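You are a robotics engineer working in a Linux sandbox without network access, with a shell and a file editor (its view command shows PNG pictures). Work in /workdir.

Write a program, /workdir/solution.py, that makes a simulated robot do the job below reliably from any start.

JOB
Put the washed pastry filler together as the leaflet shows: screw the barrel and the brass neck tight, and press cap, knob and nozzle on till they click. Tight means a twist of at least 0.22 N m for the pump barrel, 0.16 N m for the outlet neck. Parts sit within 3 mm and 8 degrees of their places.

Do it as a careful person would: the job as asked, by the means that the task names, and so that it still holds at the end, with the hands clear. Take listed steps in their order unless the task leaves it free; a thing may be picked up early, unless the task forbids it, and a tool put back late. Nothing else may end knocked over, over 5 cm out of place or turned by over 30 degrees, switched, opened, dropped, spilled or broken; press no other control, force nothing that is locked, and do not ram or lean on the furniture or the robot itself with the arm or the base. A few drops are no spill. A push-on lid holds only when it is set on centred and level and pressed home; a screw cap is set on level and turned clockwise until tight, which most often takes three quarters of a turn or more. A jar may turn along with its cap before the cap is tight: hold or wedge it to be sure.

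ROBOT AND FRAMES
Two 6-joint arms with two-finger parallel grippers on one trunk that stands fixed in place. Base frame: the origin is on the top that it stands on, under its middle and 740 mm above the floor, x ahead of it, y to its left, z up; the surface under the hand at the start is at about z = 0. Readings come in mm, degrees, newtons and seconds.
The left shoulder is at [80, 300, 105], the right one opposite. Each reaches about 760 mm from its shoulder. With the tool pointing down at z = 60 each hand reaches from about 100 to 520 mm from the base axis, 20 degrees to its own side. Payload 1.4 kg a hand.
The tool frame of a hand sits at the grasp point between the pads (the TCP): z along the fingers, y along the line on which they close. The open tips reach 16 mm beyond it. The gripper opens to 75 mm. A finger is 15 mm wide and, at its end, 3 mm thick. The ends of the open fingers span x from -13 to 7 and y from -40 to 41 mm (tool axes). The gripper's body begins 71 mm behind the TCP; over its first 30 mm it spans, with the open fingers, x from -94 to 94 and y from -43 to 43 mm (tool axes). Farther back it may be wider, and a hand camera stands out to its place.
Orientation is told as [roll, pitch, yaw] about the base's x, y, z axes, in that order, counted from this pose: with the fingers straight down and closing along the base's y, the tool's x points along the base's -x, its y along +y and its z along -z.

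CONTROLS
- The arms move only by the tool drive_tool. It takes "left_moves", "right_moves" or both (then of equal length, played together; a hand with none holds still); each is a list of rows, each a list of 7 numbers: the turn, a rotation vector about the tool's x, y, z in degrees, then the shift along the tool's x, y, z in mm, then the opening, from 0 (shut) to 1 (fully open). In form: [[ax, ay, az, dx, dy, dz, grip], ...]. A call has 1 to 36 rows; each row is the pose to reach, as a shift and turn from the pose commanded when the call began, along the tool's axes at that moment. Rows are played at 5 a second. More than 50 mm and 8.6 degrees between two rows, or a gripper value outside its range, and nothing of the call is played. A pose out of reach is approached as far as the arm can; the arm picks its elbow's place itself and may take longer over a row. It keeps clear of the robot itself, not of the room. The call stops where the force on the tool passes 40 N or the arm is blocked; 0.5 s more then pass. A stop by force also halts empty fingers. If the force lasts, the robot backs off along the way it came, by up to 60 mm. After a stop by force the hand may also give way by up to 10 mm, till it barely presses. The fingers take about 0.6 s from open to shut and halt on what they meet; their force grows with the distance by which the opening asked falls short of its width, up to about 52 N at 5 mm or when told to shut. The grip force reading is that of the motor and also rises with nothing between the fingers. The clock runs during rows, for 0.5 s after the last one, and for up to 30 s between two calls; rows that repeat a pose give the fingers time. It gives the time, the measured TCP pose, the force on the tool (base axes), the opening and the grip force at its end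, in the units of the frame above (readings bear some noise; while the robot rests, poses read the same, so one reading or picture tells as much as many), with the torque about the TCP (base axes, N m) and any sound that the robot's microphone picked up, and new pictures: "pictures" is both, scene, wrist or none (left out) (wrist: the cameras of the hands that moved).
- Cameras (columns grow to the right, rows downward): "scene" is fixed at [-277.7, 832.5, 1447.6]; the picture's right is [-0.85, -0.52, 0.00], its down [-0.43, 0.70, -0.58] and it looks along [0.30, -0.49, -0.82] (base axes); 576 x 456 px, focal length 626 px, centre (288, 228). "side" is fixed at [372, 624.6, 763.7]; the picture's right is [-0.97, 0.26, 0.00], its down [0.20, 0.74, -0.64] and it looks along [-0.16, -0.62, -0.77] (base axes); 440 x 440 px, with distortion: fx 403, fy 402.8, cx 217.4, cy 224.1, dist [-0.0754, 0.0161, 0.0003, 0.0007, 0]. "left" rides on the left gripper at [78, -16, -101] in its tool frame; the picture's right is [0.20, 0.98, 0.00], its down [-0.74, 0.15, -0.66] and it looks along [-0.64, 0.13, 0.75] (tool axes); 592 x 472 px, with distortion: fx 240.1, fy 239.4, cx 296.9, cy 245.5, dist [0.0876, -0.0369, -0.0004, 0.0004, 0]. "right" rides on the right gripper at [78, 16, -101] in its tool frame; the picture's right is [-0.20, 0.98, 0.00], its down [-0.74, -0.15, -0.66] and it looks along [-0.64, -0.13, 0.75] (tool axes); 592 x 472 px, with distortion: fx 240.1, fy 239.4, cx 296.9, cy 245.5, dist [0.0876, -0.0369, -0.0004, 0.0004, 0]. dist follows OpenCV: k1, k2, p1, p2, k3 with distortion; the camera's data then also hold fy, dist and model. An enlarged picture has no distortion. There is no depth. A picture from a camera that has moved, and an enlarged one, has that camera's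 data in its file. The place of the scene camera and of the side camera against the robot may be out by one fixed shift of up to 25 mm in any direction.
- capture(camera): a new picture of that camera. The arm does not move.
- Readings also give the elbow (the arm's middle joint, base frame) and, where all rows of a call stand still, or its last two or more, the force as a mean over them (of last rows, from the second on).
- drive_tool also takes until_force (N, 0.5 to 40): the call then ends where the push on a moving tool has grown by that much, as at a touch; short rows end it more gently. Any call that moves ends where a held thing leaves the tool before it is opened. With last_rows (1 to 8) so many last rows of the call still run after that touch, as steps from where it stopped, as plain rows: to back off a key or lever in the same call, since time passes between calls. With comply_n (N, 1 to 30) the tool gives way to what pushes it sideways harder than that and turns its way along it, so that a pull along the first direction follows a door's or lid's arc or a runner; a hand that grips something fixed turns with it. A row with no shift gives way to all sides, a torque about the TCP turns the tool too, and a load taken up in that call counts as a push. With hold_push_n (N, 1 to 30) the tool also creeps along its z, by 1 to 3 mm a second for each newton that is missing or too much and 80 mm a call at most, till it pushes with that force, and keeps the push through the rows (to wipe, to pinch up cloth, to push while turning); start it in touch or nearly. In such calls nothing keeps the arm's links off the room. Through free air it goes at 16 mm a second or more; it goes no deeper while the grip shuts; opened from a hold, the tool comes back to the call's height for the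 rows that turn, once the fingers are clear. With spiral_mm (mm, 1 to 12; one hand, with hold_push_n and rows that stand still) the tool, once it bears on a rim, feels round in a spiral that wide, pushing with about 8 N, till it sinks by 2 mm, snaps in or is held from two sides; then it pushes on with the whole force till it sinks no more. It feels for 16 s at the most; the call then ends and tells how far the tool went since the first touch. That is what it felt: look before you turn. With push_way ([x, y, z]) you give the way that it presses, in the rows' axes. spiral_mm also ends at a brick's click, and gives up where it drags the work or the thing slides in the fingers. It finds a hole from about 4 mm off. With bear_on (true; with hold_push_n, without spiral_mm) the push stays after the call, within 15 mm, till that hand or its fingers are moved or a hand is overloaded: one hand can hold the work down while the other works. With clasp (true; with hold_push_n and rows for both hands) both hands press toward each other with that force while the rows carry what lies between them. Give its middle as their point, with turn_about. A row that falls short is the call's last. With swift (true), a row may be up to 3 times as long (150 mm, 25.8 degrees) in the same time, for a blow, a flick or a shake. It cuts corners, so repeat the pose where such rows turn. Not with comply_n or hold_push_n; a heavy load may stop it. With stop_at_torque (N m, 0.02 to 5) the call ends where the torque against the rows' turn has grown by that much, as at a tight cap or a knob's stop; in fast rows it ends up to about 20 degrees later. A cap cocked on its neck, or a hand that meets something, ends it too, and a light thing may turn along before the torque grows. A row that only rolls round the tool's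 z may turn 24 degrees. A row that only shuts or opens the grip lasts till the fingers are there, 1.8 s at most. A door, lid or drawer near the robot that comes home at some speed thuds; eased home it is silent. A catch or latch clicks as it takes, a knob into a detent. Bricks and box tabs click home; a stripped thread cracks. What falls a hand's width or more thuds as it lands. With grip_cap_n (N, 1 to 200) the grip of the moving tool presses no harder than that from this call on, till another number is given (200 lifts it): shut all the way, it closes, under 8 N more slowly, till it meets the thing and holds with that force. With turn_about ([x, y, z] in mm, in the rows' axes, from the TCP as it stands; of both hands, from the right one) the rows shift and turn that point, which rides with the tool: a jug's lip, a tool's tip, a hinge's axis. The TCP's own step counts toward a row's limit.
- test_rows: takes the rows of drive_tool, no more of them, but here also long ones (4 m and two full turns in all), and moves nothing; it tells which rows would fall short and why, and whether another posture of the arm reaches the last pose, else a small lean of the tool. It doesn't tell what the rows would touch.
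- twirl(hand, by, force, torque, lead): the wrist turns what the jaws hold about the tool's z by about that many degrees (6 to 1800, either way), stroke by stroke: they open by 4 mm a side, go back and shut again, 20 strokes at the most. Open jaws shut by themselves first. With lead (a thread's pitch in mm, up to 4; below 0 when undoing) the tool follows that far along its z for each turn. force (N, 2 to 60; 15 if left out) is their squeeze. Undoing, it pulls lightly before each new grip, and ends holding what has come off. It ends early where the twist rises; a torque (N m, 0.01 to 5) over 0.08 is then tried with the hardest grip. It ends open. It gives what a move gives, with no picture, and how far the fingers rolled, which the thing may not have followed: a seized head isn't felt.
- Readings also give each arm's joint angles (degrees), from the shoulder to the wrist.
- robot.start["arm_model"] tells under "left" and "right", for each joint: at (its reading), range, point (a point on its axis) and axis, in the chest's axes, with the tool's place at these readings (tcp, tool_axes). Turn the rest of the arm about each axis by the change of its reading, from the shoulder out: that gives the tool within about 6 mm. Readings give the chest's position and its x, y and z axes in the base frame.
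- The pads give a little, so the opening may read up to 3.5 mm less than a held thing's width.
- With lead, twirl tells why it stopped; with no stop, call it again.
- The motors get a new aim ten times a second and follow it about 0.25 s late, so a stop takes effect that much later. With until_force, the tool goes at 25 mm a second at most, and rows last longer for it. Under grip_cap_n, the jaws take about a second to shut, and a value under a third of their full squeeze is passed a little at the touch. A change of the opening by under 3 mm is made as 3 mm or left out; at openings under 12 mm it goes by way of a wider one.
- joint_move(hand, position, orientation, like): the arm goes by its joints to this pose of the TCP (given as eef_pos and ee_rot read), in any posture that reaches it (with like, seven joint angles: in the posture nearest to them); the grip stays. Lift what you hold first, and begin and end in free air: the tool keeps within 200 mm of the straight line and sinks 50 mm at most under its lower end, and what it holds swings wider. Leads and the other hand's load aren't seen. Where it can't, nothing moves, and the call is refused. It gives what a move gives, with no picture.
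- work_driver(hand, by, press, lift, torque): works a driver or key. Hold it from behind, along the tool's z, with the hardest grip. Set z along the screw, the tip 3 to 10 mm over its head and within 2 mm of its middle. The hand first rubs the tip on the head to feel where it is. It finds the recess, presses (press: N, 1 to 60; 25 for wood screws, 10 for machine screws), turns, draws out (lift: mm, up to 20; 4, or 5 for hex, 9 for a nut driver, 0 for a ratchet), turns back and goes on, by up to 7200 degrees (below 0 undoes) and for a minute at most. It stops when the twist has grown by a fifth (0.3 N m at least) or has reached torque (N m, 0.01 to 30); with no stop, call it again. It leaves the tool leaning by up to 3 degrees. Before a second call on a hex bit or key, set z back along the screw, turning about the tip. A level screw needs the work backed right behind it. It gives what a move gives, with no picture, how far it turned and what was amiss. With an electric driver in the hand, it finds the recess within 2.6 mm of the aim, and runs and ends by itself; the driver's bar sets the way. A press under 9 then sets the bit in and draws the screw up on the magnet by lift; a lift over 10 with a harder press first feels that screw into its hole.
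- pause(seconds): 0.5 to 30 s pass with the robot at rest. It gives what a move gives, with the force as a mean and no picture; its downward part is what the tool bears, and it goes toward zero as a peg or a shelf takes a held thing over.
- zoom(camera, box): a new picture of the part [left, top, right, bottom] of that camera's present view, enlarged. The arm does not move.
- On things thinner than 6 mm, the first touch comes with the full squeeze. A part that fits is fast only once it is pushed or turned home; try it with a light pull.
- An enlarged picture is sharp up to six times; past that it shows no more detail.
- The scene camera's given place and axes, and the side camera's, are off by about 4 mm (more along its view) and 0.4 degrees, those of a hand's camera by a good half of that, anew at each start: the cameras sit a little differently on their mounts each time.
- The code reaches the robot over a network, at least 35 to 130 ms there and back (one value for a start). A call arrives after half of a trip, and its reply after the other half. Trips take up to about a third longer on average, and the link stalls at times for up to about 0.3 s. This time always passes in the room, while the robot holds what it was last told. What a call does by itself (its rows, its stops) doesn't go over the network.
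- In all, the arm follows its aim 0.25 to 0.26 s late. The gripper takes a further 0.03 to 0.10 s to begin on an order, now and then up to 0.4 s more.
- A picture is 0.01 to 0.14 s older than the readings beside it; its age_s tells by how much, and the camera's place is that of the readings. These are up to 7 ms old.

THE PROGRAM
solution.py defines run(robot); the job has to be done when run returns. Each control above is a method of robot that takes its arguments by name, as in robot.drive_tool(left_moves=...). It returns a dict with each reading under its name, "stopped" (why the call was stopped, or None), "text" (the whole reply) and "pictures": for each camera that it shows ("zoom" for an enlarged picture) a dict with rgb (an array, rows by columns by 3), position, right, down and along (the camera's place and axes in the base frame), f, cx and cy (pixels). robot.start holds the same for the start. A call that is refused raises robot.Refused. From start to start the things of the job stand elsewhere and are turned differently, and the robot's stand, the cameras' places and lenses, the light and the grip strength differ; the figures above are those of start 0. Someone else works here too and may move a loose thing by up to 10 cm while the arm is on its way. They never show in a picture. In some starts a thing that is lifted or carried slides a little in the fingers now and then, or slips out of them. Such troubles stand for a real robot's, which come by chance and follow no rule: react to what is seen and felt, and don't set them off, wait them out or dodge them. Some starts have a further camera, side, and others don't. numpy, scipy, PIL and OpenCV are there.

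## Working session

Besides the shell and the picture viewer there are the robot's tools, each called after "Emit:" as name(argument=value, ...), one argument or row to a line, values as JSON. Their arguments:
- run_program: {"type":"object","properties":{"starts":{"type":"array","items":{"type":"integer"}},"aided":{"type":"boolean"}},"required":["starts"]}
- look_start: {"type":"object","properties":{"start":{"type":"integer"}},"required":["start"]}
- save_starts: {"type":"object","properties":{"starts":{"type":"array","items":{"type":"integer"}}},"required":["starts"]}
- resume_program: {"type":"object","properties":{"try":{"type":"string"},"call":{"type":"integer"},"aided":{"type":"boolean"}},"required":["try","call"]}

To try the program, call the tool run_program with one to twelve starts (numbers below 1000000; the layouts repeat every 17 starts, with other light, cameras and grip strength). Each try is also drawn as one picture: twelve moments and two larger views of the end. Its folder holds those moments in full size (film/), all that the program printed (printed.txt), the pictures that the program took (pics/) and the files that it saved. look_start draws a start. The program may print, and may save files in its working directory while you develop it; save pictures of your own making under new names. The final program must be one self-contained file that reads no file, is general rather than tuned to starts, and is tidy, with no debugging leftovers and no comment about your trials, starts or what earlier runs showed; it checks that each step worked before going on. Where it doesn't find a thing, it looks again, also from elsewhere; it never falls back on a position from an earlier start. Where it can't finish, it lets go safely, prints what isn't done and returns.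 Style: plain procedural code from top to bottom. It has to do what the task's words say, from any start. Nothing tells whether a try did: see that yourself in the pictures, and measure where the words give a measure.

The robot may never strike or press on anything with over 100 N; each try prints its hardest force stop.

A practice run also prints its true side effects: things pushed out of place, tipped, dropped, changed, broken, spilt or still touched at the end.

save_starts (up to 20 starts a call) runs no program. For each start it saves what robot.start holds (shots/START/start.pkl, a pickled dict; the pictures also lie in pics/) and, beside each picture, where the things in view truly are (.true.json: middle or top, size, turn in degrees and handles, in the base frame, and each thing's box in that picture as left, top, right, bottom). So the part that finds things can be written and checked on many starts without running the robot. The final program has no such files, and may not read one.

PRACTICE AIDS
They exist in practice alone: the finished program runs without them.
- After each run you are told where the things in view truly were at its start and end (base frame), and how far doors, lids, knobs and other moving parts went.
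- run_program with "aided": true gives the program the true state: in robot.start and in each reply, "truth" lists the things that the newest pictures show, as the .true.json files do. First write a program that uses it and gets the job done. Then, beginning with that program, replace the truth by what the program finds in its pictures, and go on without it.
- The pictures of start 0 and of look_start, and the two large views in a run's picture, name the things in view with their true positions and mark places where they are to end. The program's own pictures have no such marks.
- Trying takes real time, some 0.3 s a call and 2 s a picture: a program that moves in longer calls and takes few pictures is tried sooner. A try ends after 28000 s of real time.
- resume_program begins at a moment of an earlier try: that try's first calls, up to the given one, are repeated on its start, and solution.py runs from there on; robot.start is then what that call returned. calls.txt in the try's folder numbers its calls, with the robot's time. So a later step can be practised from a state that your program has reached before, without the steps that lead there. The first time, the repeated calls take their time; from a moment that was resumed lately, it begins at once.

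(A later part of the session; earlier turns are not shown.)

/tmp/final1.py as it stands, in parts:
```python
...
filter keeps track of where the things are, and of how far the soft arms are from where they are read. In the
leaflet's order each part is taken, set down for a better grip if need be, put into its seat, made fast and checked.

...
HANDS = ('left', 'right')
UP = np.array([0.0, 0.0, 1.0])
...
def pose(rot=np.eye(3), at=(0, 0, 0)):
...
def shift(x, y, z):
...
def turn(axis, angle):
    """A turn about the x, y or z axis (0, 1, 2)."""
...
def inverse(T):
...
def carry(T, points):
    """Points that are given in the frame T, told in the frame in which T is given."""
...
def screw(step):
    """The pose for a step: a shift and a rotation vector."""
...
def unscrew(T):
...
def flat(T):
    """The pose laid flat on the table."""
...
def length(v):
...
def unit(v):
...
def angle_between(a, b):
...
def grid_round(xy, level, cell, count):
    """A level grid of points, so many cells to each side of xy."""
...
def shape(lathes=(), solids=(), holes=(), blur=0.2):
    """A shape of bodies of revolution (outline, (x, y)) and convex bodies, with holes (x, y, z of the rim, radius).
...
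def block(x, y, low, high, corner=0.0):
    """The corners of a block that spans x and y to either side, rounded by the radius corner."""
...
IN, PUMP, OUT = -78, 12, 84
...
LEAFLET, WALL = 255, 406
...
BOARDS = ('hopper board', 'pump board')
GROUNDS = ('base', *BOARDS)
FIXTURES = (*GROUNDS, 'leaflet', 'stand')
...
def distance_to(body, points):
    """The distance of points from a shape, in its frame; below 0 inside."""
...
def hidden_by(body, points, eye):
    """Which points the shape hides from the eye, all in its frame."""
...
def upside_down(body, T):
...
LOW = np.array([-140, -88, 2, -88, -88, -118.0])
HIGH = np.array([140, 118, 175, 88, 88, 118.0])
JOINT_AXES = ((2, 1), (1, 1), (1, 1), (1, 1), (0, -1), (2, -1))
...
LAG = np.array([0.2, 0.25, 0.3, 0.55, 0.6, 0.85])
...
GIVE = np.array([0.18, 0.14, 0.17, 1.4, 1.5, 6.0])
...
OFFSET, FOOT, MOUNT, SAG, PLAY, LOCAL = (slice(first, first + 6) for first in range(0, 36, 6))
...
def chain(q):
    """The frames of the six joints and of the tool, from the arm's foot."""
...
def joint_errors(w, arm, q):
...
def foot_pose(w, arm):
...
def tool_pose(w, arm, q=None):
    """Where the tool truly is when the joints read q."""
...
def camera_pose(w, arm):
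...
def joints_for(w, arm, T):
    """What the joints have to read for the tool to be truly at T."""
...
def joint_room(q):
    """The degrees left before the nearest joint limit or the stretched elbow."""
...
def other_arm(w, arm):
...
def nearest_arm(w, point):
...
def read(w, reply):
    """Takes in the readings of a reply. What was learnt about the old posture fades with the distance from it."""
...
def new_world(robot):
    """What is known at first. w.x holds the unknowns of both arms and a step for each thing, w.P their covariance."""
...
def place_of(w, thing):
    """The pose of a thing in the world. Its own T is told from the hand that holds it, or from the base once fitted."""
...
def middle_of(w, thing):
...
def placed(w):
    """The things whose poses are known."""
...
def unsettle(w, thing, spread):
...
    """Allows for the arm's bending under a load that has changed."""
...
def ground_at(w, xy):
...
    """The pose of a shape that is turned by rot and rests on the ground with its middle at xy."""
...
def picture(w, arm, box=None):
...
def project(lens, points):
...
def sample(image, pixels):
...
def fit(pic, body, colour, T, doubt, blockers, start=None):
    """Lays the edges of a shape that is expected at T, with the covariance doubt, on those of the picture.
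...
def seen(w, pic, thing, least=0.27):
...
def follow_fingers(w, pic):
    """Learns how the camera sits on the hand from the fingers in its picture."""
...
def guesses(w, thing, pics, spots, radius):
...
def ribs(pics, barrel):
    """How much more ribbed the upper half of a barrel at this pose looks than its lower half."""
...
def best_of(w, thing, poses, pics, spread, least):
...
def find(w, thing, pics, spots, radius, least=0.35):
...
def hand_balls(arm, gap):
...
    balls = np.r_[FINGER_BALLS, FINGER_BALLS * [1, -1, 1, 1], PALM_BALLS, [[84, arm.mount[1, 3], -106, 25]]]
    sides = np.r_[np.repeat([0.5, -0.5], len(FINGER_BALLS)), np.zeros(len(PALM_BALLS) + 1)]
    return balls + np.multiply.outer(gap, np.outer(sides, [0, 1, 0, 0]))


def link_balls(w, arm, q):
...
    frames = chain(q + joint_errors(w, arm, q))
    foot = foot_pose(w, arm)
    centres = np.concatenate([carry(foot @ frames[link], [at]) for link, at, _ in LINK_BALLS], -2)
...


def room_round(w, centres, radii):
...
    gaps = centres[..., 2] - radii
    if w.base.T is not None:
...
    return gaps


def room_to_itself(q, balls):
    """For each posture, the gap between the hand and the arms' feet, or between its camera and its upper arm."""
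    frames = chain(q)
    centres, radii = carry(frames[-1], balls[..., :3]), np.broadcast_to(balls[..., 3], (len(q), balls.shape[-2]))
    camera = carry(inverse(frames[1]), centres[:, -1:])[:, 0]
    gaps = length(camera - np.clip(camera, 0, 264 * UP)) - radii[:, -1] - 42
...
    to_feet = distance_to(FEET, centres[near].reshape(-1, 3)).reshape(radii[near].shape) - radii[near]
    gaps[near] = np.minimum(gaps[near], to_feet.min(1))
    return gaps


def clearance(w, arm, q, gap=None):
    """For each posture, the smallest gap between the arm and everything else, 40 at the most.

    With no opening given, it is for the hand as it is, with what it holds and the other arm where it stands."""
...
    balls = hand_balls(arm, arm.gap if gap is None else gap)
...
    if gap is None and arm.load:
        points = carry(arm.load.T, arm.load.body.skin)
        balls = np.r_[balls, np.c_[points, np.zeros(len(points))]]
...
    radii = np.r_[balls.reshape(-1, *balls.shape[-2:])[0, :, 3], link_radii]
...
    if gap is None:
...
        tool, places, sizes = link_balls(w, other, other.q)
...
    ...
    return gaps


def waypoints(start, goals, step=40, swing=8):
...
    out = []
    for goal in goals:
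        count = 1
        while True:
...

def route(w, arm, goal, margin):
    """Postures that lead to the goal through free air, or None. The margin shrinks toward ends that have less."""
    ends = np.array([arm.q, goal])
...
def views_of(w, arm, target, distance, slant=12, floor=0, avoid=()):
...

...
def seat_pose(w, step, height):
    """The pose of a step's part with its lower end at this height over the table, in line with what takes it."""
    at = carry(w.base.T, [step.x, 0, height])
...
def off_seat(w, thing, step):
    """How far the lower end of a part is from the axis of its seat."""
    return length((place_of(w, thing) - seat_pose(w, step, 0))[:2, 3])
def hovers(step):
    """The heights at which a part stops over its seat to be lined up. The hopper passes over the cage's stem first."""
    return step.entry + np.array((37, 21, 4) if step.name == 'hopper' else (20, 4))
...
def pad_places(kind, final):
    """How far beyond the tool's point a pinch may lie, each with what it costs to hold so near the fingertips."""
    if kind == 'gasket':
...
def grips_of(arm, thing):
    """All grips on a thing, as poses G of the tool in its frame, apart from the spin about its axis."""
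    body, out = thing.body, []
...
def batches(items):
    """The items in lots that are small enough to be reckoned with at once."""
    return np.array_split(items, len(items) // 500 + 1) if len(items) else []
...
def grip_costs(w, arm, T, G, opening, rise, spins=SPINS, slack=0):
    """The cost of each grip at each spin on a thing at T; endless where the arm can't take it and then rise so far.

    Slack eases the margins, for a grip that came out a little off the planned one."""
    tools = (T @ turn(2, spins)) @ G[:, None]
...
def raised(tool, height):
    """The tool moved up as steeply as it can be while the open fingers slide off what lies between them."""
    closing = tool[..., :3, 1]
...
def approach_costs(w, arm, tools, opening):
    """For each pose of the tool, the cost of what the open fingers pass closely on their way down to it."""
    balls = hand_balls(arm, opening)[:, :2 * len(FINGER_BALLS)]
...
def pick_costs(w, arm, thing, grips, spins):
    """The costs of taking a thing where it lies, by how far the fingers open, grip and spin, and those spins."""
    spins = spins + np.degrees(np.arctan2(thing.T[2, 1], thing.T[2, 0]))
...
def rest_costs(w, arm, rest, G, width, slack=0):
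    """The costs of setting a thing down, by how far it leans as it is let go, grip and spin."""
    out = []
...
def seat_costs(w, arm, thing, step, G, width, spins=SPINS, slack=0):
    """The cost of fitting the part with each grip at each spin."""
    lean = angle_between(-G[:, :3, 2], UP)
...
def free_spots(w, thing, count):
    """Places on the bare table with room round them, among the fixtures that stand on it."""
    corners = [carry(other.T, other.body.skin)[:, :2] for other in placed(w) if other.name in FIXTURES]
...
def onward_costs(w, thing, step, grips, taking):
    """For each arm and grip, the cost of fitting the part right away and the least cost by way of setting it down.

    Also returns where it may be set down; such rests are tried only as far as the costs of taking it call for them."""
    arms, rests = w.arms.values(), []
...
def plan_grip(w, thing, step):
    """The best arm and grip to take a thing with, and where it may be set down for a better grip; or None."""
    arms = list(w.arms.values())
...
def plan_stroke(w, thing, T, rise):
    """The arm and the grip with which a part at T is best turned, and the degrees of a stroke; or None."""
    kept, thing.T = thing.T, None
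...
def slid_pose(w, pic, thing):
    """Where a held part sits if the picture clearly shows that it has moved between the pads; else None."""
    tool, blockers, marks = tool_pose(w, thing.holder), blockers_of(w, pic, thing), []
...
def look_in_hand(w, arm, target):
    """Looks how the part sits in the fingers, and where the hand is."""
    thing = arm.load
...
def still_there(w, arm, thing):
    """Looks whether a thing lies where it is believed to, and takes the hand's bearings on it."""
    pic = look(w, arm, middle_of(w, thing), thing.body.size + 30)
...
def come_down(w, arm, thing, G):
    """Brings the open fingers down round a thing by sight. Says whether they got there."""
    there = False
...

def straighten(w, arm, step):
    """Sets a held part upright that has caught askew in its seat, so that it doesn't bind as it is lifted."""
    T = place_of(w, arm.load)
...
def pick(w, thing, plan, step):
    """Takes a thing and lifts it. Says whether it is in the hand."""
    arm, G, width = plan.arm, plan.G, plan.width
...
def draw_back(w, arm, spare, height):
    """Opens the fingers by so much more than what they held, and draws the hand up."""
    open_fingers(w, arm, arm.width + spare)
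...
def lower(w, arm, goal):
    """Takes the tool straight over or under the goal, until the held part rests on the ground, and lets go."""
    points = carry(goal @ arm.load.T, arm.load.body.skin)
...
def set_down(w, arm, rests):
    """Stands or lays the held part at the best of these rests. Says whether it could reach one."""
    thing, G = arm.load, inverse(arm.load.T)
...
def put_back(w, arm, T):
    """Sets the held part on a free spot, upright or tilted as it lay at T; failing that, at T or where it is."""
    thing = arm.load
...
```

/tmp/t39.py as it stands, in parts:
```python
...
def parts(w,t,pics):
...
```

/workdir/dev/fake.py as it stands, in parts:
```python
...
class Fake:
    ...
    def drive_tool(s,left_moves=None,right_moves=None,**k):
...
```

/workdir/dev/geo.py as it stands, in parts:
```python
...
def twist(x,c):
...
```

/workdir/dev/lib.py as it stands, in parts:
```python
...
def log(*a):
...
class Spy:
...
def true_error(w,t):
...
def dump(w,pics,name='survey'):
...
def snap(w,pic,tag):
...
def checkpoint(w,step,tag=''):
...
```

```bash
    return [thing for thing in w.things.values() if thing.T is not None and not (thing.fitted and w.base.T is None)]


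def standing(w):
    """The things whose poses are known and that are not in a hand."""
    return [thing for thing in placed(w) if not thing.holder]


def spread_about(frame, spread):
    """The covariance of a pose that is unsure by so much along and about the axes of a frame on it."""
    return adjoint(frame) @ np.diag(np.square(np.array(spread, float))) @ adjoint(frame).T


def about_middle(body, spread):
    return spread_about(pose(at=body.middle), spread)


def about_pads(T, spread):
    """The same for a thing that is held at T, along and about the tool's axes at the pads."""
    return spread_about(inverse(T) @ shift(0, 0, 8), spread)


def unsettle(w, thing, spread):
    """Adds doubt to the pose of a thing."""
    doubt = about_pads(thing.T, spread) if thing.holder else about_middle(thing.body, spread)
    w.P[np.ix_(thing.slots, thing.slots)] += doubt


def put(w, thing, T, spread=(0,) * 6, holder=None, fitted=False):
    """Believes a thing to be at T, apart from all that was known before. With None for T, forgets it."""
    thing.T, thing.holder, thing.fitted = T, holder, fitted
    w.P[thing.slots] = w.P[:, thing.slots] = 0
    unsettle(w, thing, spread)


def allow_bending(w, arm, degrees=0.25):
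    """Allows for the arm's bending under a load that has changed."""
    w.P[arm.slots[LOCAL], arm.slots[LOCAL]] += degrees ** 2


def forget_play(w, arm, degrees=0):
    """Forgets where the joints are within their play, and takes that to be at least so wide."""
    slots = arm.slots[PLAY]
    w.x[slots] = w.P[slots] = w.P[:, slots] = 0
    w.P[slots, slots] = np.maximum(SPREAD[PLAY], degrees) ** 2


def ground_at(w, xy):
    """The height of the table, or of the board or base that stands on it."""
    heights = np.array([0, 12, 14, 20, 50.0])
    points = np.c_[np.tile(xy[:2], (len(heights), 1)), heights - 1]
    inside = [beyond_faces(solid, carry(inverse(ground.T), points)).max(1) < 0
              for ground in placed(w) if ground.name in GROUNDS for solid in ground.body.solids]
    return (heights * np.any(inside, 0)).max()


def at_rest(w, body, xy, rot=np.eye(4)):
    """The pose of a shape that is turned by rot and rests on the ground with its middle at xy."""
    T = rot @ pose(at=-body.middle)
    return shift(xy[0], xy[1], ground_at(w, xy) - carry(T, body.cloud)[:, 2].min()) @ T


def before_wall(w, points):
    """How far points are in front of the wall."""
    return WALL - (points - w.base.T[:3, 3]) @ w.base.T[:3, 1]


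E
cat > src/d_see.py <<'E'
# ---------------------------------------------------------------- seeing

def finger_pair(sections):
    """Both fingers' shapes between two sections: how far along the tool, how far back it reaches, and how thick."""
    corners = [(x, y, z) for z, back, thick in sections for x in (back, 7) for y in (0, thick)]
    return [shape(solids=[np.multiply(corners, (1, side, 1))]) for side in (1, -1)]


FINGERS = finger_pair([(16, -4.4, 2.8), (-12, -29, 7.4)])
ROOTS = finger_pair([(-12, -29, 7.4), (-50, -73, 24), (-60, -98, 24)])
PALM = shape(solids=[[(x, y, z) for x in (-100, 14) for y in (-64, 64) for z in (-54, -140)]])
# The middle and the spread of log(red / green) and log(blue / green), and the range of the brightness.
COLOURS = {
    'grey': ((0, -0.02), (0.18, 0.27), (-20, 200)),
    'steel': ((0, -0.02), (0.18, 0.27), (-20, 200)),
    'white': ((0.02, -0.06), (0.15, 0.22), (33, 200)),
    'black': ((0.02, -0.04), (0.18, 0.24), (-20, 54)),
    'dark': ((0.15, -0.15), (0.5, 0.5), (-20, 60)),
    'blue': ((-0.38, 0.34), (0.22, 0.22), (-20, 200)),
    'red': ((1.15, -0.2), (0.55, 0.5), (-20, 200)),
    'green': ((-0.7, -0.65), (0.65, 0.55), (-20, 200)),
    'yellow': ((0.3, -1.6), (0.35, 0.95), (-20, 200)),
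}
BOARD_BLUE = (-0.34, 0.31)


def picture(w, arm, box=None):
    """A picture from the arm's camera: the whole view, or a box of it enlarged. The boards give the colour cast."""
    if box is None:
        shot = w.robot.capture(camera=arm.name)['pictures'][arm.name]
    else:
        shot = w.robot.zoom(camera=arm.name, box=[int(side) for side in box])['pictures']['zoom']
    keep_state(w, arm, shot)  #DEV
    rgb = cv2.GaussianBlur(shot['rgb'].astype(np.float32) / 255, (0, 0), 0.7)
    levels = np.log(rgb + 0.02)
    chroma = levels[..., ::2] - levels[..., 1:2]
    off_blue = chroma[::4, ::4].reshape(-1, 2) - BOARD_BLUE
    board = length(off_blue) < 0.25
    if board.mean() > 0.03:
        arm.cast = np.median(off_blue[board], 0).astype(np.float32)
    return Bag(arm=arm, q=arm.q, gap=arm.gap, lens=lens_of(shot), pose=camera_pose(w, arm), colour=None,
               rgb8=(rgb * 255).round().astype(np.uint8),  #DEV
               lab=cv2.cvtColor(rgb, cv2.COLOR_RGB2Lab), chroma=(chroma - arm.cast).astype(np.float16))


def project(lens, points):
    """The pixels of points in the camera's frame, and which of them are in the picture."""
    slopes = points[..., :2] / np.maximum(points[..., 2:], 1)
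    square = np.minimum((slopes ** 2).sum(-1, keepdims=True), 2.6)
    pixels = lens.centre + lens.focal * slopes * (1 + square * (lens.bend[0] + square * lens.bend[1]))
    return pixels, (points[..., 2] > 20) & (pixels > 3).all(-1) & (pixels < lens.size - 3).all(-1)


def sample(image, pixels):
    """The values of an image between its pixels."""
    spots = (pixels - 0.5).astype(np.float32).reshape(-1, 2)
    rows = np.resize(spots, (len(spots) // 1000 + 1, 1000, 2))
    out = cv2.remap(image, rows, None, cv2.INTER_LINEAR, borderMode=cv2.BORDER_REPLICATE)
    return out.reshape(-1, *image.shape[2:])[:len(spots)].reshape(pixels.shape[:-1] + image.shape[2:])


def tint(pic, colour):
    """How well each pixel has the colour, from 0 to 1."""
    if pic.colour != colour:
        middle, spread, (dark, bright) = map(np.float32, COLOURS[colour])
        off = np.minimum(length((np.maximum(pic.chroma, -1.6) - middle) / spread), 3)
        light = pic.lab[..., 0]
        pic.colour = colour
        pic.tint = np.clip((light - dark) / 12, 0, 1) * np.clip((bright - light) / 12, 0, 1) / (1 + off ** 12)
    return pic.tint


def hand_shapes(tool, gap):
    sides = [tool @ shift(0, side * gap / 2, 0) for side in (1, -1)]
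    return [*zip(FINGERS, sides), *zip(ROOTS, sides), (PALM, tool)]


def own_hand(w, pic):
    """The shapes of the hand that took a picture, and their poses in the camera's frame."""
    return hand_shapes(inverse(mount_pose(w, pic.arm)), pic.gap)


def blockers_of(w, pic, thing=None):
    """What may hide a thing in a picture: shapes and their poses in the camera's frame."""
    out, back, other = own_hand(w, pic), inverse(pic.pose), other_arm(w, pic.arm)
    if pic.q is pic.arm.q:
        out += hand_shapes(back @ tool_pose(w, other), other.gap)
    return out + [(known.body, back @ place_of(w, known)) for known in placed(w) if known is not thing]


def hidden(blockers, points):
    """Which points, in the camera's frame, are hidden by the blockers."""
    hit = np.zeros(len(points), bool)
    for body, T in blockers:
        middle = carry(T, body.middle)
        in_line = length(np.cross(unit(points), middle)) < body.size
        near = ~hit & in_line & (length(points) > length(middle) - body.size)
        if near.any():
            back = inverse(T)
            hit[near] = hidden_by(body, carry(back, points[near]), back[:3, 3])
    return hit


def shows(pic, blockers, points):
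    """Which points of the world a picture shows."""
    local = carry(inverse(pic.pose), points)
    return project(pic.lens, local)[1] & ~hidden(blockers, local)


def visible_edges(pic, body, T, blockers):
    """The edge points of a shape in a picture, and how a small step of the shape moves them outward."""
    eye = inverse(T)[:3, 3]
    scale = pic.lens.focal[0] / length(eye - body.middle)
    step = max(4 / scale, min(body.size / 25, 5))
    points, tangents, outward, contour = edges_of(body, eye, step)
    pixels, ok = project(pic.lens, carry(T, points))
    ok[ok] = ~hidden(blockers, carry(T, points[ok] + 0.5 * outward[ok]))
    points, pixels = points[ok], pixels[ok]
    slopes = np.stack([project(pic.lens, carry(T, points + 0.01 * axis))[0] - pixels for axis in np.eye(3)], -1) * 100
    normals = unit(np.einsum('nij,nj->ni', slopes, tangents[ok]))[:, ::-1] * [-1, 1]
    pull = np.einsum('ni,nij->nj', normals, slopes)
    sign = np.where((pull * outward[ok]).sum(1) < 0, -1, 1)[:, None]
    return Bag(pixels=pixels, normals=normals * sign, slope=np.c_[pull, np.cross(points, pull) * np.pi / 180] * sign,
               contour=contour[ok],  #DEV
               weight=np.where(contour[ok], 1, 0.4), scale=scale, share=min(1, ok.sum() / min(len(ok), 500 / step)))


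def edge_marks(pic, edges, reach, colour):
    """The offsets and strengths of the clearest edges along each normal that have the colour on their inner side."""
    offsets = np.arange(-reach - 3, reach + 4.0)
    spots = edges.pixels[:, None] + offsets[:, None] * edges.normals[:, None]
    aside = 1.5 * edges.normals[:, None, ::-1] * [-1, 1]
    values = (sample(pic.lab, spots - aside) + sample(pic.lab, spots) + sample(pic.lab, spots + aside)) / 3
    change = length(values[:, 3:-1] - values[:, 1:-3])
    before, here, after = change[:, :-2], change[:, 1:-1], change[:, 2:]
    faint = 9 if colour in ('blue', 'steel') else 25
    strength = np.where((here >= before) & (here > after), here * here / (here * here + faint), 0)
    inside = sample(tint(pic, colour), spots[:, :-6] + 0.5 * edges.normals[:, None])
    strength *= np.maximum(0.25 + 0.75 * inside, 0.7 * (colour == 'steel'))
    places = offsets[3:-3] + 0.5 * (before - after) / np.minimum(before - 2 * here + after, -1e-6)
    best = np.argsort(-strength, axis=1)[:, :3 + reach // 10]
    return np.take_along_axis(places, best, 1), np.take_along_axis(strength, best, 1)


def fit(pic, body, colour, T, doubt, blockers, start=None):
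    """Lays the edges of a shape that is expected at T, with the covariance doubt, on those of the picture.

    Returns the step from T, the information that the picture gives on it, and how well the edges match."""
    step = np.zeros(6) if start is None else unscrew(inverse(T) @ start)
    firmness, rng = np.linalg.inv(doubt), np.random.default_rng(0)
    for stage in (0, 1, 2) if start is None else (1, 2):
        edges = visible_edges(pic, body, T @ screw(step), blockers)
        if len(edges.pixels) < 12:
            return Bag(step=step, match=0, share=0, surprise=0)
        J, fine = edges.slope, max(0.6, body.blur * edges.scale)
        spread = np.percentile(np.sqrt(((J @ doubt) * J).sum(1)), 85) if stage == 0 else 2.5 * fine / stage
        places, strength = edge_marks(pic, edges, int(np.clip(2.8 * spread + 2 * fine, 4, 70)), colour)
        moves = np.zeros((1, 6))
        if spread > 3 * fine:
            moves = np.r_[moves, rng.multivariate_normal(np.zeros(6), doubt, int(min(60, 4 * spread / fine)))]
        for blur in np.geomspace(max(fine, 0.45 * spread), fine, 12 if len(moves) > 1 else 5):
            likely = strength * np.exp(-0.5 * ((places - (moves @ J.T)[..., None]) / blur) ** 2)
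            share = likely / (likely.sum(-1, keepdims=True) + 0.25) * edges.weight[:, None] / (6 * blur * blur)
            information = (J.T * share.sum(-1)[:, None]) @ J
            pull = (share * places).sum(-1) @ J - firmness @ step
            moves = np.linalg.solve(information + firmness, pull[..., None])[..., 0]
        misses = (places - (moves @ J.T)[..., None]) / (1.5 * fine)
        match = (strength * np.exp(-0.5 * misses ** 2)).max(-1) @ edges.weight
        best = np.argmax(match - (((moves + step) @ firmness) * (moves + step)).sum(1))
        step = step + moves[best]
        if len(moves) == 1 and np.abs(J @ moves[0]).max() < 2 * fine:
            break
    return Bag(step=step, information=information[best], match=match[best] / edges.weight.sum(), share=edges.share,
               surprise=step @ firmness @ step)


def tool_slopes(w, arm, camera=False):
    """How the tool or the camera moves, in the world, with each unknown of its arm."""
    foot = foot_pose(w, arm)
    frames = chain(arm.q + joint_errors(w, arm, arm.q))
    joints = np.array([sign * adjoint(foot @ frame)[:, 3 + axis] for frame, (axis, sign) in zip(frames, JOINT_AXES)]).T
    mount = camera * adjoint(camera_pose(w, arm))
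    return np.c_[joints, adjoint(foot), mount, joints * weight_torques(arm.q), joints, joints]


def expect(w, pic, thing, alone):
    """The pose of a thing in the camera's frame, how it hangs on the unknowns, and its covariance."""
    slopes = np.zeros((6, len(w.x)))
    slopes[:, thing.slots] = np.eye(6)
    T = place_of(w, thing)
    if not alone:
        pic.pose = camera_pose(w, pic.arm)
        slopes[:, pic.arm.slots] -= adjoint(inverse(T)) @ tool_slopes(w, pic.arm, camera=True)
        if thing.holder:
            slopes[:, thing.holder.slots] += adjoint(inverse(T)) @ tool_slopes(w, thing.holder)
        if thing.fitted:
            slopes[:, w.base.slots] += adjoint(inverse(thing.T))
    noise = about_middle(thing.body, [1.2 if alone else 0.2] * 3 + [12 / thing.body.size] * 3)
    return inverse(pic.pose) @ T, slopes, slopes @ w.P @ slopes.T + noise


def learn(w, slopes, doubt, found):
    """The Kalman update of the arms' unknowns and the things' poses from one fit."""
    link = w.P @ slopes.T
    w.x += link @ np.linalg.solve(doubt, found.step)
    w.P -= link @ np.linalg.solve(np.eye(6) + found.information @ doubt, found.information) @ link.T
    w.P = (w.P + w.P.T) / 2
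    for thing in w.things.values():
        if thing.T is not None:
            thing.T = thing.T @ screw(w.x[thing.slots])
        w.x[thing.slots] = 0


def follow(w, pic, thing, least=0.36, alone=False, start=None):
    """Fits a thing in a picture and, if it matches, learns from it: about the thing alone, or about the arms too."""
    T, slopes, doubt = expect(w, pic, thing, alone)
    found = fit(pic, thing.body, thing.colour, T, doubt, blockers_of(w, pic, thing), start)
    found.in_view = found.share > 0.35
    found.good = found.in_view and found.match > least and found.surprise < 40
    if found.good:
        learn(w, slopes, doubt, found)
        pic.pose = pic.pose if alone else camera_pose(w, pic.arm)
    return found


def seen(w, pic, thing, least=0.27):
    """Says whether a picture shows a part about where it is believed to be, and learns from it if so."""
    found = follow(w, pic, thing, least)  #DEV
    log('  see', thing.name, (found.match, found.share, found.surprise, found.step), pic.marks, true_error(w, thing))  #DEV
    snap(w, pic, thing.name)  #DEV
    return found.good  #DEV
    return follow(w, pic, thing, least).good


def follow_fingers(w, pic):
    """Learns how the camera sits on the hand from the fingers in its picture."""
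    for side in (0, 1):
        hand = own_hand(w, pic)
        body, T = hand.pop(side)
        slopes = np.zeros((6, len(w.x)))
        slopes[:, pic.arm.slots[MOUNT]] = -adjoint(inverse(T))
        doubt = slopes @ w.P @ slopes.T + about_middle(body, [0.2] * 3 + [0.5] * 3)
        found = fit(pic, body, 'dark', T, doubt, hand)
        if found.match > 0.4:
            learn(w, slopes, doubt, found)


# ---------------------------------------------------------------- finding things in pictures

# A standing barrel mirrors the ground, so that only its upper part shows the colour of steel.
BARREL_TOP = turned([(0, 45), (20.1, 45), (20.1, 75), (0, 75)])
# The heights at which patches of a thing's colour are looked for, where that is not just over the ground.
LEVELS = {'barrel': (25, 81), 'hopper': (40, 90), 'ball': (12, 27)}


def colour_map(w, pic, thing, points, unknown=0.3):
    """How well the picture shows the thing's colour at these points of the world."""
    local = carry(inverse(pic.pose), points.reshape(-1, 3))
    pixels, ok = project(pic.lens, local)
    values = np.full(len(local), unknown, np.float32)
    values[ok] = sample(tint(pic, thing.colour), pixels[ok])
    ok &= values > 0.3
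    backdrops = [SHAPES[name] for name in (BOARDS if thing.colour in ('grey', 'steel', 'white') else GROUNDS)]
    others = [(body, T) for body, T in blockers_of(w, pic, thing) if all(body is not back for back in backdrops)]
    # The colour tells nothing where a known thing lies on the same ray, before or behind the point.
    values[np.nonzero(ok)[0][hidden(others, 3 * local[ok])]] = unknown
    return values.reshape(points.shape[:-1])


def stencil(pic, body, T, points):
    """Weights over a grid of points: the mean inside the shape's silhouette less the mean round it."""
    if body is SHAPES['barrel'] and abs(T[2, 2]) > 0.9:
        body, T = BARREL_TOP, T if T[2, 2] > 0 else upside_down(body, T)
    back = inverse(T)
    eye = carry(back, pic.pose[:3, 3])
    inside = hidden_by(body, 2 * carry(back, points.reshape(-1, 3)) - eye, eye)
    inside = inside.reshape(points.shape[:-1]).astype(np.float32)
    round_it = cv2.dilate(inside, np.ones((5, 5))) - inside
    return inside / max(inside.sum(), 1) - round_it / max(round_it.sum(), 1)


def coarseness(pic, point):
    height = max(pic.pose[2, 3] - point[2], 1)
    return length(pic.pose[:3, 3] - point) ** 2 / pic.lens.focal[0] / height


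def best_views(w, pics, point, count):
    """The pictures that show a point largest, with no finger in front of it."""
    pics = sorted(pics, key=lambda pic: coarseness(pic, point))
    return list(islice((pic for pic in pics if shows(pic, own_hand(w, pic), [point])[0]), count))


def seeds(w, thing, pics, spots, radius):
    """Patches near the spots, of the thing's colour and about its size, on which the pictures agree; clearest first."""
    body, spots, out = thing.body, np.array(spots)[:, :2], []
    cell = max(3.5, body.size / 12)
    blur = max(min(body.high[0], 0.4 * body.size) * 0.6, 4.5) / cell
    centre, half = (spots.min(0) + spots.max(0)) / 2, np.ptp(spots, axis=0).max() / 2 + radius + body.size
    for level in LEVELS.get(thing.kind, [20]):
        points = grid_round(centre, level, cell, int(half / cell))
        maps = np.array([colour_map(w, pic, thing, points, np.nan) for pic in pics])
        values = np.nansum(maps, 0) / (np.isfinite(maps).sum(0) + 0.6)
        blob = cv2.GaussianBlur(values, (0, 0), blur) - cv2.GaussianBlur(values, (0, 0), 3 * blur)
        peaks = (blob > 0.08) & (blob == cv2.dilate(blob, np.ones((int(5 * blur) | 1,) * 2)))
        points = points[peaks]
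        free = np.abs(points[:, None, :2] - spots).max(2).min(1) <= radius + 0.3 * body.size
        for other in placed(w):
            if other.name not in GROUNDS:
                margin = 30 if other.name == 'stand' and not thing.tried else 3
                free &= distance_to(other.body, carry(inverse(place_of(w, other)), points)) > margin
        for place in thing.not_at:
            free &= length(points[:, :2] - place[:2]) > 25
        out += zip(blob[peaks][free], points[free])
    return [at for _, at in sorted(out, key=lambda seed: -seed[0])]


def guesses(w, thing, pics, spots, radius):
    """Resting poses whose silhouettes cover patches of the thing's colour, with their scores, best first."""
    body, cell, out = thing.body, thing.body.size / 9, []
    yaws = range(0, 360, 15 if body.size > 55 else 30)
    rests = [turn(2, yaw) @ turn(1, tilt) for tilt in LOOKS[thing.kind][1]
             for yaw in (yaws if tilt % 180 or body.solids else [0])]
    most = min(30, 6 + 150 // len(rests) + 12 * (thing.kind == 'barrel'))
    for at in seeds(w, thing, pics, spots, radius)[:most]:
        window = grid_round(at, at[2], cell, 22)
        views = [(pic, colour_map(w, pic, thing, window)) for pic in best_views(w, pics, at, 3)]
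        for rot in rests if views else ():
            T = at_rest(w, body, at, rot)
            scores = sum(cv2.matchTemplate(values, stencil(pic, body, T, window[8:-8, 8:-8]), cv2.TM_CCORR)
                         for pic, values in views)
            best = np.unravel_index(scores.argmax(), scores.shape)
            out.append((scores[best] / (len(views) + 0.2), at_rest(w, body, at[:2] + (np.array(best) - 8) * cell, rot)))
    return sorted(out, key=lambda guess: -guess[0])


def propped(w, body, T):
    """The pose of a shape that leans on the edge which it covers at T, in a list; an empty one if there is no edge."""
    middle = carry(T, body.middle)
    feet = carry(T, body.skin[::3]) - middle
    ground = np.array([ground_at(w, middle + foot) for foot in feet])
    if not np.ptp(ground):
        return []
    x_slope, y_slope, level = np.linalg.lstsq(np.c_[feet[:, :2], np.ones(len(feet))], ground, rcond=None)[0]
    lean = screw([0, 0, 2, *np.degrees(np.arctan([1.3 * y_slope, -1.3 * x_slope])), 0])
    return [pose(at=middle + (level - ground_at(w, middle)) * UP) @ lean @ pose(at=-middle) @ T]


def ribs(pics, barrel):
    """How much more ribbed the upper half of a barrel at this pose looks than its lower half."""
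    total = 0
    for pic in pics:
        T = inverse(pic.pose) @ barrel
        eye = inverse(T)[:3, 3]
        a, z = np.meshgrid(np.arctan2(eye[1], eye[0]) + np.radians(np.arange(-50, 51, 2)), np.r_[20:33:2, 43:56:2])
        pixels, ok = project(pic.lens, carry(T, np.stack([20 * np.cos(a), 20 * np.sin(a), z], -1).reshape(-1, 3)))
        light = sample(pic.lab, pixels)[:, 0].reshape(a.shape)
        rough = np.median(np.abs(2 * light[:, 3:-3] - light[:, :-6] - light[:, 6:]), 1)
        total += ok.all() * np.log((np.median(rough[7:]) + 0.5) / (np.median(rough[:7]) + 0.5))
    return total


def along_wall(w, barrel, pics, spots, radius):
    """Poses near the spots in which the barrel may lie along the wall. It is as grey as that, so its ribs must tell."""
    marks = []
    for x in range(-700, 700, 6):
        at = carry(w.base.T, [x, WALL - 20, 20])
        if np.abs(np.array(spots) - at)[:, :2].max(1).min() < radius:
            T = pose(w.base.T[:3, :3], at) @ turn(1, 90) @ pose(at=-barrel.body.middle)
            views = [pic for pic in best_views(w, pics, at, 9) if shows(pic, blockers_of(w, pic, barrel), [at])[0]]
            marks.append((ribs(views[:3], T), T))
    marks.sort(key=lambda pair: pair[0])
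    return [T for mark, T in marks[:2] + marks[-2:] if abs(mark) > 0.5]


def agreement(w, thing, pics):
    """Fits the thing in the pictures. Says how well edges and colour agree there, from 0 to about 1."""
    body, total, shares = thing.body, 0, 0
    trust = 0.75 if thing.colour == 'steel' else 0.5
    for pic in pics:
        found = follow(w, pic, thing, 0.25, alone=True)
        if found.in_view:
            at = middle_of(w, thing)
            window = grid_round(at, at[2], body.size / 9, 14)
            cover = (colour_map(w, pic, thing, window) * stencil(pic, body, thing.T, window)).sum()
            if thing.kind == 'barrel':
                cover = np.clip(abs(ribs([pic], thing.T)) - 0.4, cover, 1)
            mark = (trust * found.match + (1 - trust) * cover) * (1 if found.surprise < 40 else 0.5)
            total, shares = total + found.share * mark, shares + found.share
    return total / (shares + 0.15)


def best_of(w, thing, poses, pics, spread, least):
    """Fits the thing from each pose and believes the best. Returns how well it was seen, or 0 and forgets it."""
    best, best_score = None, least
    for T in poses:
        views = pics if thing.name in FIXTURES else best_views(w, pics, carry(T, thing.body.middle), 4)
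        put(w, thing, T, spread)
        agreement(w, thing, views)
        put(w, thing, thing.T, np.divide(spread, 3))
        score = agreement(w, thing, views)
        if score > best_score and all(length(middle_of(w, thing) - place) > 25 for place in thing.not_at):
            best, best_score = thing.T, score
    put(w, thing, best, np.divide(spread, 2.5))
    return 0 if best is None else best_score


def find(w, thing, pics, spots, radius, least=0.35):
    """Looks in the pictures for a thing round some spots of the table. Returns how well it was seen, or 0."""
    put(w, thing, None)
    body, poses = thing.body, []
    for score, T in guesses(w, thing, pics, spots, radius):
        near = [other for other in poses if length(carry(T, body.middle) - carry(other, body.middle)) < body.size / 2]
        new_turn = all(angle_between(T[:3, :3].T, other[:3, :3].T).max() >= 20 for other in near)
        new_tilt = all(abs(T[2, 2] - other[2, 2]) > 0.1 for other in near)
        if score > 0.15 and len(poses) < 12 and new_turn and (len(near) < 5 or new_tilt):
            poses.append(T)
    if thing is w.base:
        # Its long edges match wherever it is laid along them, and either way round.
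        poses += [T @ shift(x, 0, 0) @ turn(2, yaw) for T in poses[:1] for x in range(-70, 71, 35) for yaw in (0, 180)]
    if thing.name in FIXTURES:
        return best_of(w, thing, poses, pics, [10, 10, 8, 3, 3, 6], least)
    if thing.kind == 'barrel':
        board = w.things['pump board']
        if len(spots) > 1 and board.T is not None:
            poses.append(board.T @ shift(*BARREL_HOLDER, 12.5))
        poses += along_wall(w, thing, pics, spots, radius)
    if thing.kind != 'ball':
        poses += [leaning for T in poses[:3] for leaning in propped(w, body, T)]
    return best_of(w, thing, poses, pics, [4, 4, 5, 11, 11, 25], least)


E
```

```text
(no output)
```

```bash
cd /workdir
cat > src/e_room.py <<'E'
# ---------------------------------------------------------------- keeping clear

def finger_balls():
    out = []
    for z in (14.5, 10, 5, -1, -7, -14, -23, -34, -48):
        r = np.interp(-z, (-16, 12, 50), (3, 7, 23)) / 2
        back = np.interp(-z, (-16, 12, 32, 48), (-5, -30, -55, -98))
        out += [(x, r, z, r) for x in np.linspace(7 - r, back + r, 4 if z > -20 else 5)]
    return np.array(out)


# Balls that fill a finger and the gripper's body (x, y, z, radius), and the links (after which joint, where, radius).
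FINGER_BALLS = finger_balls()
PALM_BALLS = np.array([*product((-5, -25, -45, -65, -83), (-32, -11, 11, 32), [-72], [16]),
                       (-44, 0, -100, 33), (-44, 0, -130, 33), (-82, 0, -92, 19),
                       (0, 0, -112, 16), (25, 0, -112, 18), (50, 0, -112, 22)])
LINK_BALLS = ((1, (0, 0, 90), 45), (1, (0, 0, 180), 45), (2, (0, 0, 0), 50), (2, (70, 0, 55), 40),
              (2, (160, 0, 60), 35), (3, (0, 0, 0), 45), (3, (50, 0, -60), 42), (4, (0, 0, 0), 40))
# The room round both feet that the robot keeps its hands out of, seen from either foot.
FEET = shape([([(0, -64), (78, -64), (78, 80), (0, 80)], (0, y)) for y in (-600, 0, 600)],
             [np.add(block(46, 117, -64, -14), (0, y, 0)) for y in (-600, 0, 600)])
# Turns of the joints that raise the hand, for ways round what stands between two postures.
DETOURS = [[0, -8, 0, 0, 0, 0], [0, -18, 0, 0, 0, 0], [0, -8, -14, 14, 0, 0], [0, -32, 8, 0, 0, 0],
           [0, -20, -20, 20, 0, 0]]


def hand_balls(arm, gap):
    """The balls that fill the gripper and its camera, in the tool's frame, for one opening or for many."""
    balls = np.r_[FINGER_BALLS, FINGER_BALLS * [1, -1, 1, 1], PALM_BALLS, [[84, arm.mount[1, 3], -106, 25]]]
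    sides = np.r_[np.repeat([0.5, -0.5], len(FINGER_BALLS)), np.zeros(len(PALM_BALLS) + 1)]
    return balls + np.multiply.outer(gap, np.outer(sides, [0, 1, 0, 0]))


def link_balls(w, arm, q):
    """The pose of the tool, and the centres and radii of the balls that fill the links."""
    frames = chain(q + joint_errors(w, arm, q))
    foot = foot_pose(w, arm)
    centres = np.concatenate([carry(foot @ frames[link], [at]) for link, at, _ in LINK_BALLS], -2)
    return foot @ frames[-1], centres, np.array([radius for _, _, radius in LINK_BALLS], float)


def room_round(w, centres, radii):
    """For each ball in each set of balls, the smallest gap to the table, the wall and the things."""
    gaps = centres[..., 2] - radii
    if w.base.T is not None:
        gaps = np.minimum(gaps, before_wall(w, centres) - radii)
    for thing in standing(w):
        T, body = place_of(w, thing), thing.body
        sets, balls = np.nonzero(centres[..., 2] - radii < carry(T, body.skin)[:, 2].max() + 40)
        points, margin = carry(inverse(T), centres[sets, balls]), 40 + radii[balls, None]
        near = ((points > body.low - margin) & (points < body.high + margin)).all(1)
        sets, balls = sets[near], balls[near]
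        gaps[sets, balls] = np.minimum(gaps[sets, balls], distance_to(body, points[near]) - radii[balls])
    return gaps


def room_to_itself(q, balls):
    """For each posture, the gap between the hand and the arms' feet, or between its camera and its upper arm."""
    frames = chain(q)
    centres, radii = carry(frames[-1], balls[..., :3]), np.broadcast_to(balls[..., 3], (len(q), balls.shape[-2]))
    camera = carry(inverse(frames[1]), centres[:, -1:])[:, 0]
    gaps = length(camera - np.clip(camera, 0, 264 * UP)) - radii[:, -1] - 42
    tools = frames[-1][:, :2, 3]
    near = length(tools - np.round(tools / 600) * (0, 600)) < 280
    to_feet = distance_to(FEET, centres[near].reshape(-1, 3)).reshape(radii[near].shape) - radii[near]
    gaps[near] = np.minimum(gaps[near], to_feet.min(1))
    return gaps


def clearance(w, arm, q, gap=None):
    """For each posture, the smallest gap between the arm and everything else, 40 at the most.

    With no opening given, it is for the hand as it is, with what it holds and the other arm where it stands."""
    tools, links, link_radii = link_balls(w, arm, q)
    balls = hand_balls(arm, arm.gap if gap is None else gap)
    gaps = np.minimum(room_to_itself(q, balls), 40)
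    if gap is None and arm.load:
        points = carry(arm.load.T, arm.load.body.skin)
        balls = np.r_[balls, np.c_[points, np.zeros(len(points))]]
    centres = np.concatenate([carry(tools, balls[..., :3]), links], 1)
    radii = np.r_[balls.reshape(-1, *balls.shape[-2:])[0, :, 3], link_radii]
    gaps = np.minimum(gaps, room_round(w, centres, radii).min(1))
    if gap is None:
        other = other_arm(w, arm)
        tool, places, sizes = link_balls(w, other, other.q)
        for place, size in (*zip(places, sizes + 10), (carry(tool, [-20, 0, -60]), 125)):
            gaps = np.minimum(gaps, (length(centres[:, ::-2] - place) - radii[::-2]).min(1) - size)
    return gaps


def waypoints(start, goals, step=40, swing=8):
    """Postures that lead through the goals, with the tool going no more mm and degrees from one to the next."""
    out = []
    for goal in goals:
        count = 1
        while True:
            postures = start + (goal - start) * np.linspace(0, 1, count + 1)[:, None]
            tools = chain(postures)[-1]
            moves = inverse(tools[:-1]) @ tools[1:]
            angles = np.degrees(np.arccos(np.clip((np.trace(moves, axis1=1, axis2=2) - 2) / 2, -1, 1)))
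            excess = max(length(moves[:, :3, 3]).max() / step, angles.max() / swing)
            if excess <= 1:
                break
            count = int(count * excess) + 1
        out += list(postures[1:])
        start = goal
    return out


def route(w, arm, goal, margin):
    """Postures that lead to the goal through free air, or None. The margin shrinks toward ends that have less."""
    ends = np.array([arm.q, goal])
    tools, limits = tool_pose(w, arm, ends), np.minimum(clearance(w, arm, ends) - 1.5, margin)

    def free(postures):
        away = length(tool_pose(w, arm, postures)[:, None, :3, 3] - tools[:, :3, 3])
        return clearance(w, arm, postures) > np.minimum((limits + 0.2 * away).min(1), margin)

    strays = np.random.default_rng(0).normal([0, -12, 0, 0, 0, 0], [20, 14, 18, 25, 25, 25], (30, 6))
    nodes = np.concatenate([np.clip(ends[:, None] + np.r_[DETOURS, strays], LOW + 3, HIGH - 3).reshape(-1, 6),
                            [[q[0], -15, 85, 70, 0, q[5]] for q in ends],
                            *[joints_for(w, arm, shift(0, 0, up) @ tools @ shift(0, 0, -back))
                              for up, back in ((40, 0), (100, 0), (20, 50))]])
    nodes = nodes[joint_room(nodes) > 0]
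    nodes = np.r_[ends, nodes[free(nodes)]]
    costs, passed = length((nodes[:, None] - nodes) * [1.5, 1.5, 1, 0.7, 0.5, 0.3]) + 3, set()
    for _ in range(250):
        onward, path = dijkstra(costs, indices=1, return_predecessors=True)[1], [0]
        while path[-1] > 1 or len(path) == 1:
            path.append(onward[path[-1]])
        if path[-1] < 0:
            break
        for a, b in zip(path, path[1:]):
            if (a, b) not in passed and not free(np.array(waypoints(nodes[a], [nodes[b]], 12, 5))).all():
                costs[[a, b]] += 2
                costs[:, [a, b]] += 2
                costs[a, b] = costs[b, a] = np.inf
                break
            passed.add((a, b))
        else:
            return list(nodes[path[1:]])
    return None


def views_of(w, arm, target, distance, slant=12, floor=0, avoid=()):
    """Postures from which the camera sees the target well, best first, with all of the hand over the floor height.

    Slant is the wanted angle from straight above, and avoid lists directions from the target that are not wanted."""
    rng = np.random.default_rng(0)
    bearing, lean, roll, far, aim = rng.uniform([0, 0, 0, -0.25, 14], [360, 70, 360, 0.7, 32], (14000, 5)).T
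    cameras = shift(*target) @ turn(2, bearing) @ turn(1, lean) @ shift(0, 0, distance * np.exp(far))
    cameras = cameras @ turn(0, 180) @ turn(2, roll) @ turn(0, -aim)
    tools = cameras @ inverse(arm.mount)
    q = joints_for(w, arm, tools)
    cost = np.abs(lean - slant) + 70 * np.abs(far) + 0.5 * np.abs(aim - 25)
    cost += 0.12 * length(q - arm.q) + 0.15 * np.abs(q[:, 4])
    for way in avoid:
        cost += 1.5 * np.maximum(35 - angle_between(cameras[:, :3, 3] - target, way), 0)
    fair, balls = np.nonzero(joint_room(q) > 3)[0], hand_balls(arm, 75)
    fair = fair[(carry(tools[fair], balls[:, :3])[..., 2] - balls[:, 3]).min(1, initial=999) > floor]
    for thing in standing(w):
        if length(middle_of(w, thing) - target) > 15:
            back = inverse(place_of(w, thing))
            cost[fair] += 60 * hidden_by(thing.body, carry(back, cameras[fair, :3, 3]), carry(back, target + 3 * UP))
    for batch in np.array_split(fair[np.argsort(cost[fair])][:600], 10):
        if len(batch):
            yield from q[batch[clearance(w, arm, q[batch]) > 22]]


E
cat > src/f_move.py <<'E'
# ---------------------------------------------------------------- moving

PARK = {'left': np.array([60, -25, 95, 70, 0, 0.0]), 'right': np.array([-60, -25, 95, 70, 0, 0.0])}


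class Slipped(Exception):
    """The part has left the fingers of the arm that is passed along."""


def drive(w, arm, goals, grip=None, rest=1, step=40, **options):
    """Leads the joints through the goals, aiming a little ahead to make up for friction. Returns the last reply."""
    arm.grip = arm.grip if grip is None else float(np.clip(grip / 75, 0, 1))
    before, aims, passed = arm.aim - arm.lead, [arm.aim], [arm.q, *goals[:-1]]
    for goal in goals:
        least, most = np.minimum(arm.lead, -0.55 * LAG), np.maximum(arm.lead, 0.55 * LAG)
        arm.lead = np.clip(arm.lead + 0.3 * (goal - before), least, most)
        aims.append(goal + arm.lead)
        before = goal
    path = np.array(waypoints(arm.aim, aims[1:], step) + aims[-1:] * rest)
    for first in range(0, len(path), 36):
        postures = path[first:first + 36]
        moves = inverse(chain(arm.aim)[-1]) @ chain(postures)[-1]
        rows = [[*np.roll(unscrew(move), 3).tolist(), arm.grip] for move in moves]
        reply = read(w, w.robot.drive_tool(**{arm.name + '_moves': rows}, **options))
        arm.aim = arm.q + arm.lead if reply['stopped'] else postures[-1]
        if reply['stopped']:
            break
    for move in np.diff([*passed, arm.q], axis=0):
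        arm.way = np.clip(arm.way + move / 0.14, -1, 1)
    if arm.load and arm.gap < arm.empty:
        put(w, arm.load, at_rest(w, arm.load.body, middle_of(w, arm.load)))
        arm.load = None
        raise Slipped(arm)
    return reply


def in_reach(w, arm, tools):
    """The postures for these poses of the tool, up to the first one that the arm can't take."""
    return list(takewhile(lambda q: joint_room(q) > -1.5, joints_for(w, arm, np.asarray(tools))))


def settle(arm, gain=0.65):
    """In free air, learns how far the joints trail their aim."""
    lag = arm.aim - arm.q
    excess = lag - np.clip(lag, -1.3 * LAG, 1.3 * LAG)
    arm.aim, arm.lead = arm.aim - excess, arm.lead + gain * (lag - excess - arm.lead)


def slide(w, arm, T, step=10, **options):
    """Moves the tool in a straight line to T, as far as the arm reaches."""
    here = tool_pose(w, arm, arm.aim - arm.lead)
    move = unscrew(inverse(here) @ T)
    count = int(max(length(move[:3]) / step, length(move[3:]) / 5)) + 1
    return drive(w, arm, in_reach(w, arm, [here @ screw(move * (i + 1) / count) for i in range(count)]), **options)


def lift(w, arm, height):
    slide(w, arm, shift(0, 0, height) @ tool_pose(w, arm))


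def reach(w, arm, T, within=0.9, tries=4, **options):
    """Slides the tool to T and makes good what it falls short, unless it touches. Says whether it got there."""
    force = arm.force
    for _ in range(tries):
        stopped = slide(w, arm, T, **options)['stopped']
        miss = tool_pose(w, arm)[:3, 3] - T[:3, 3]
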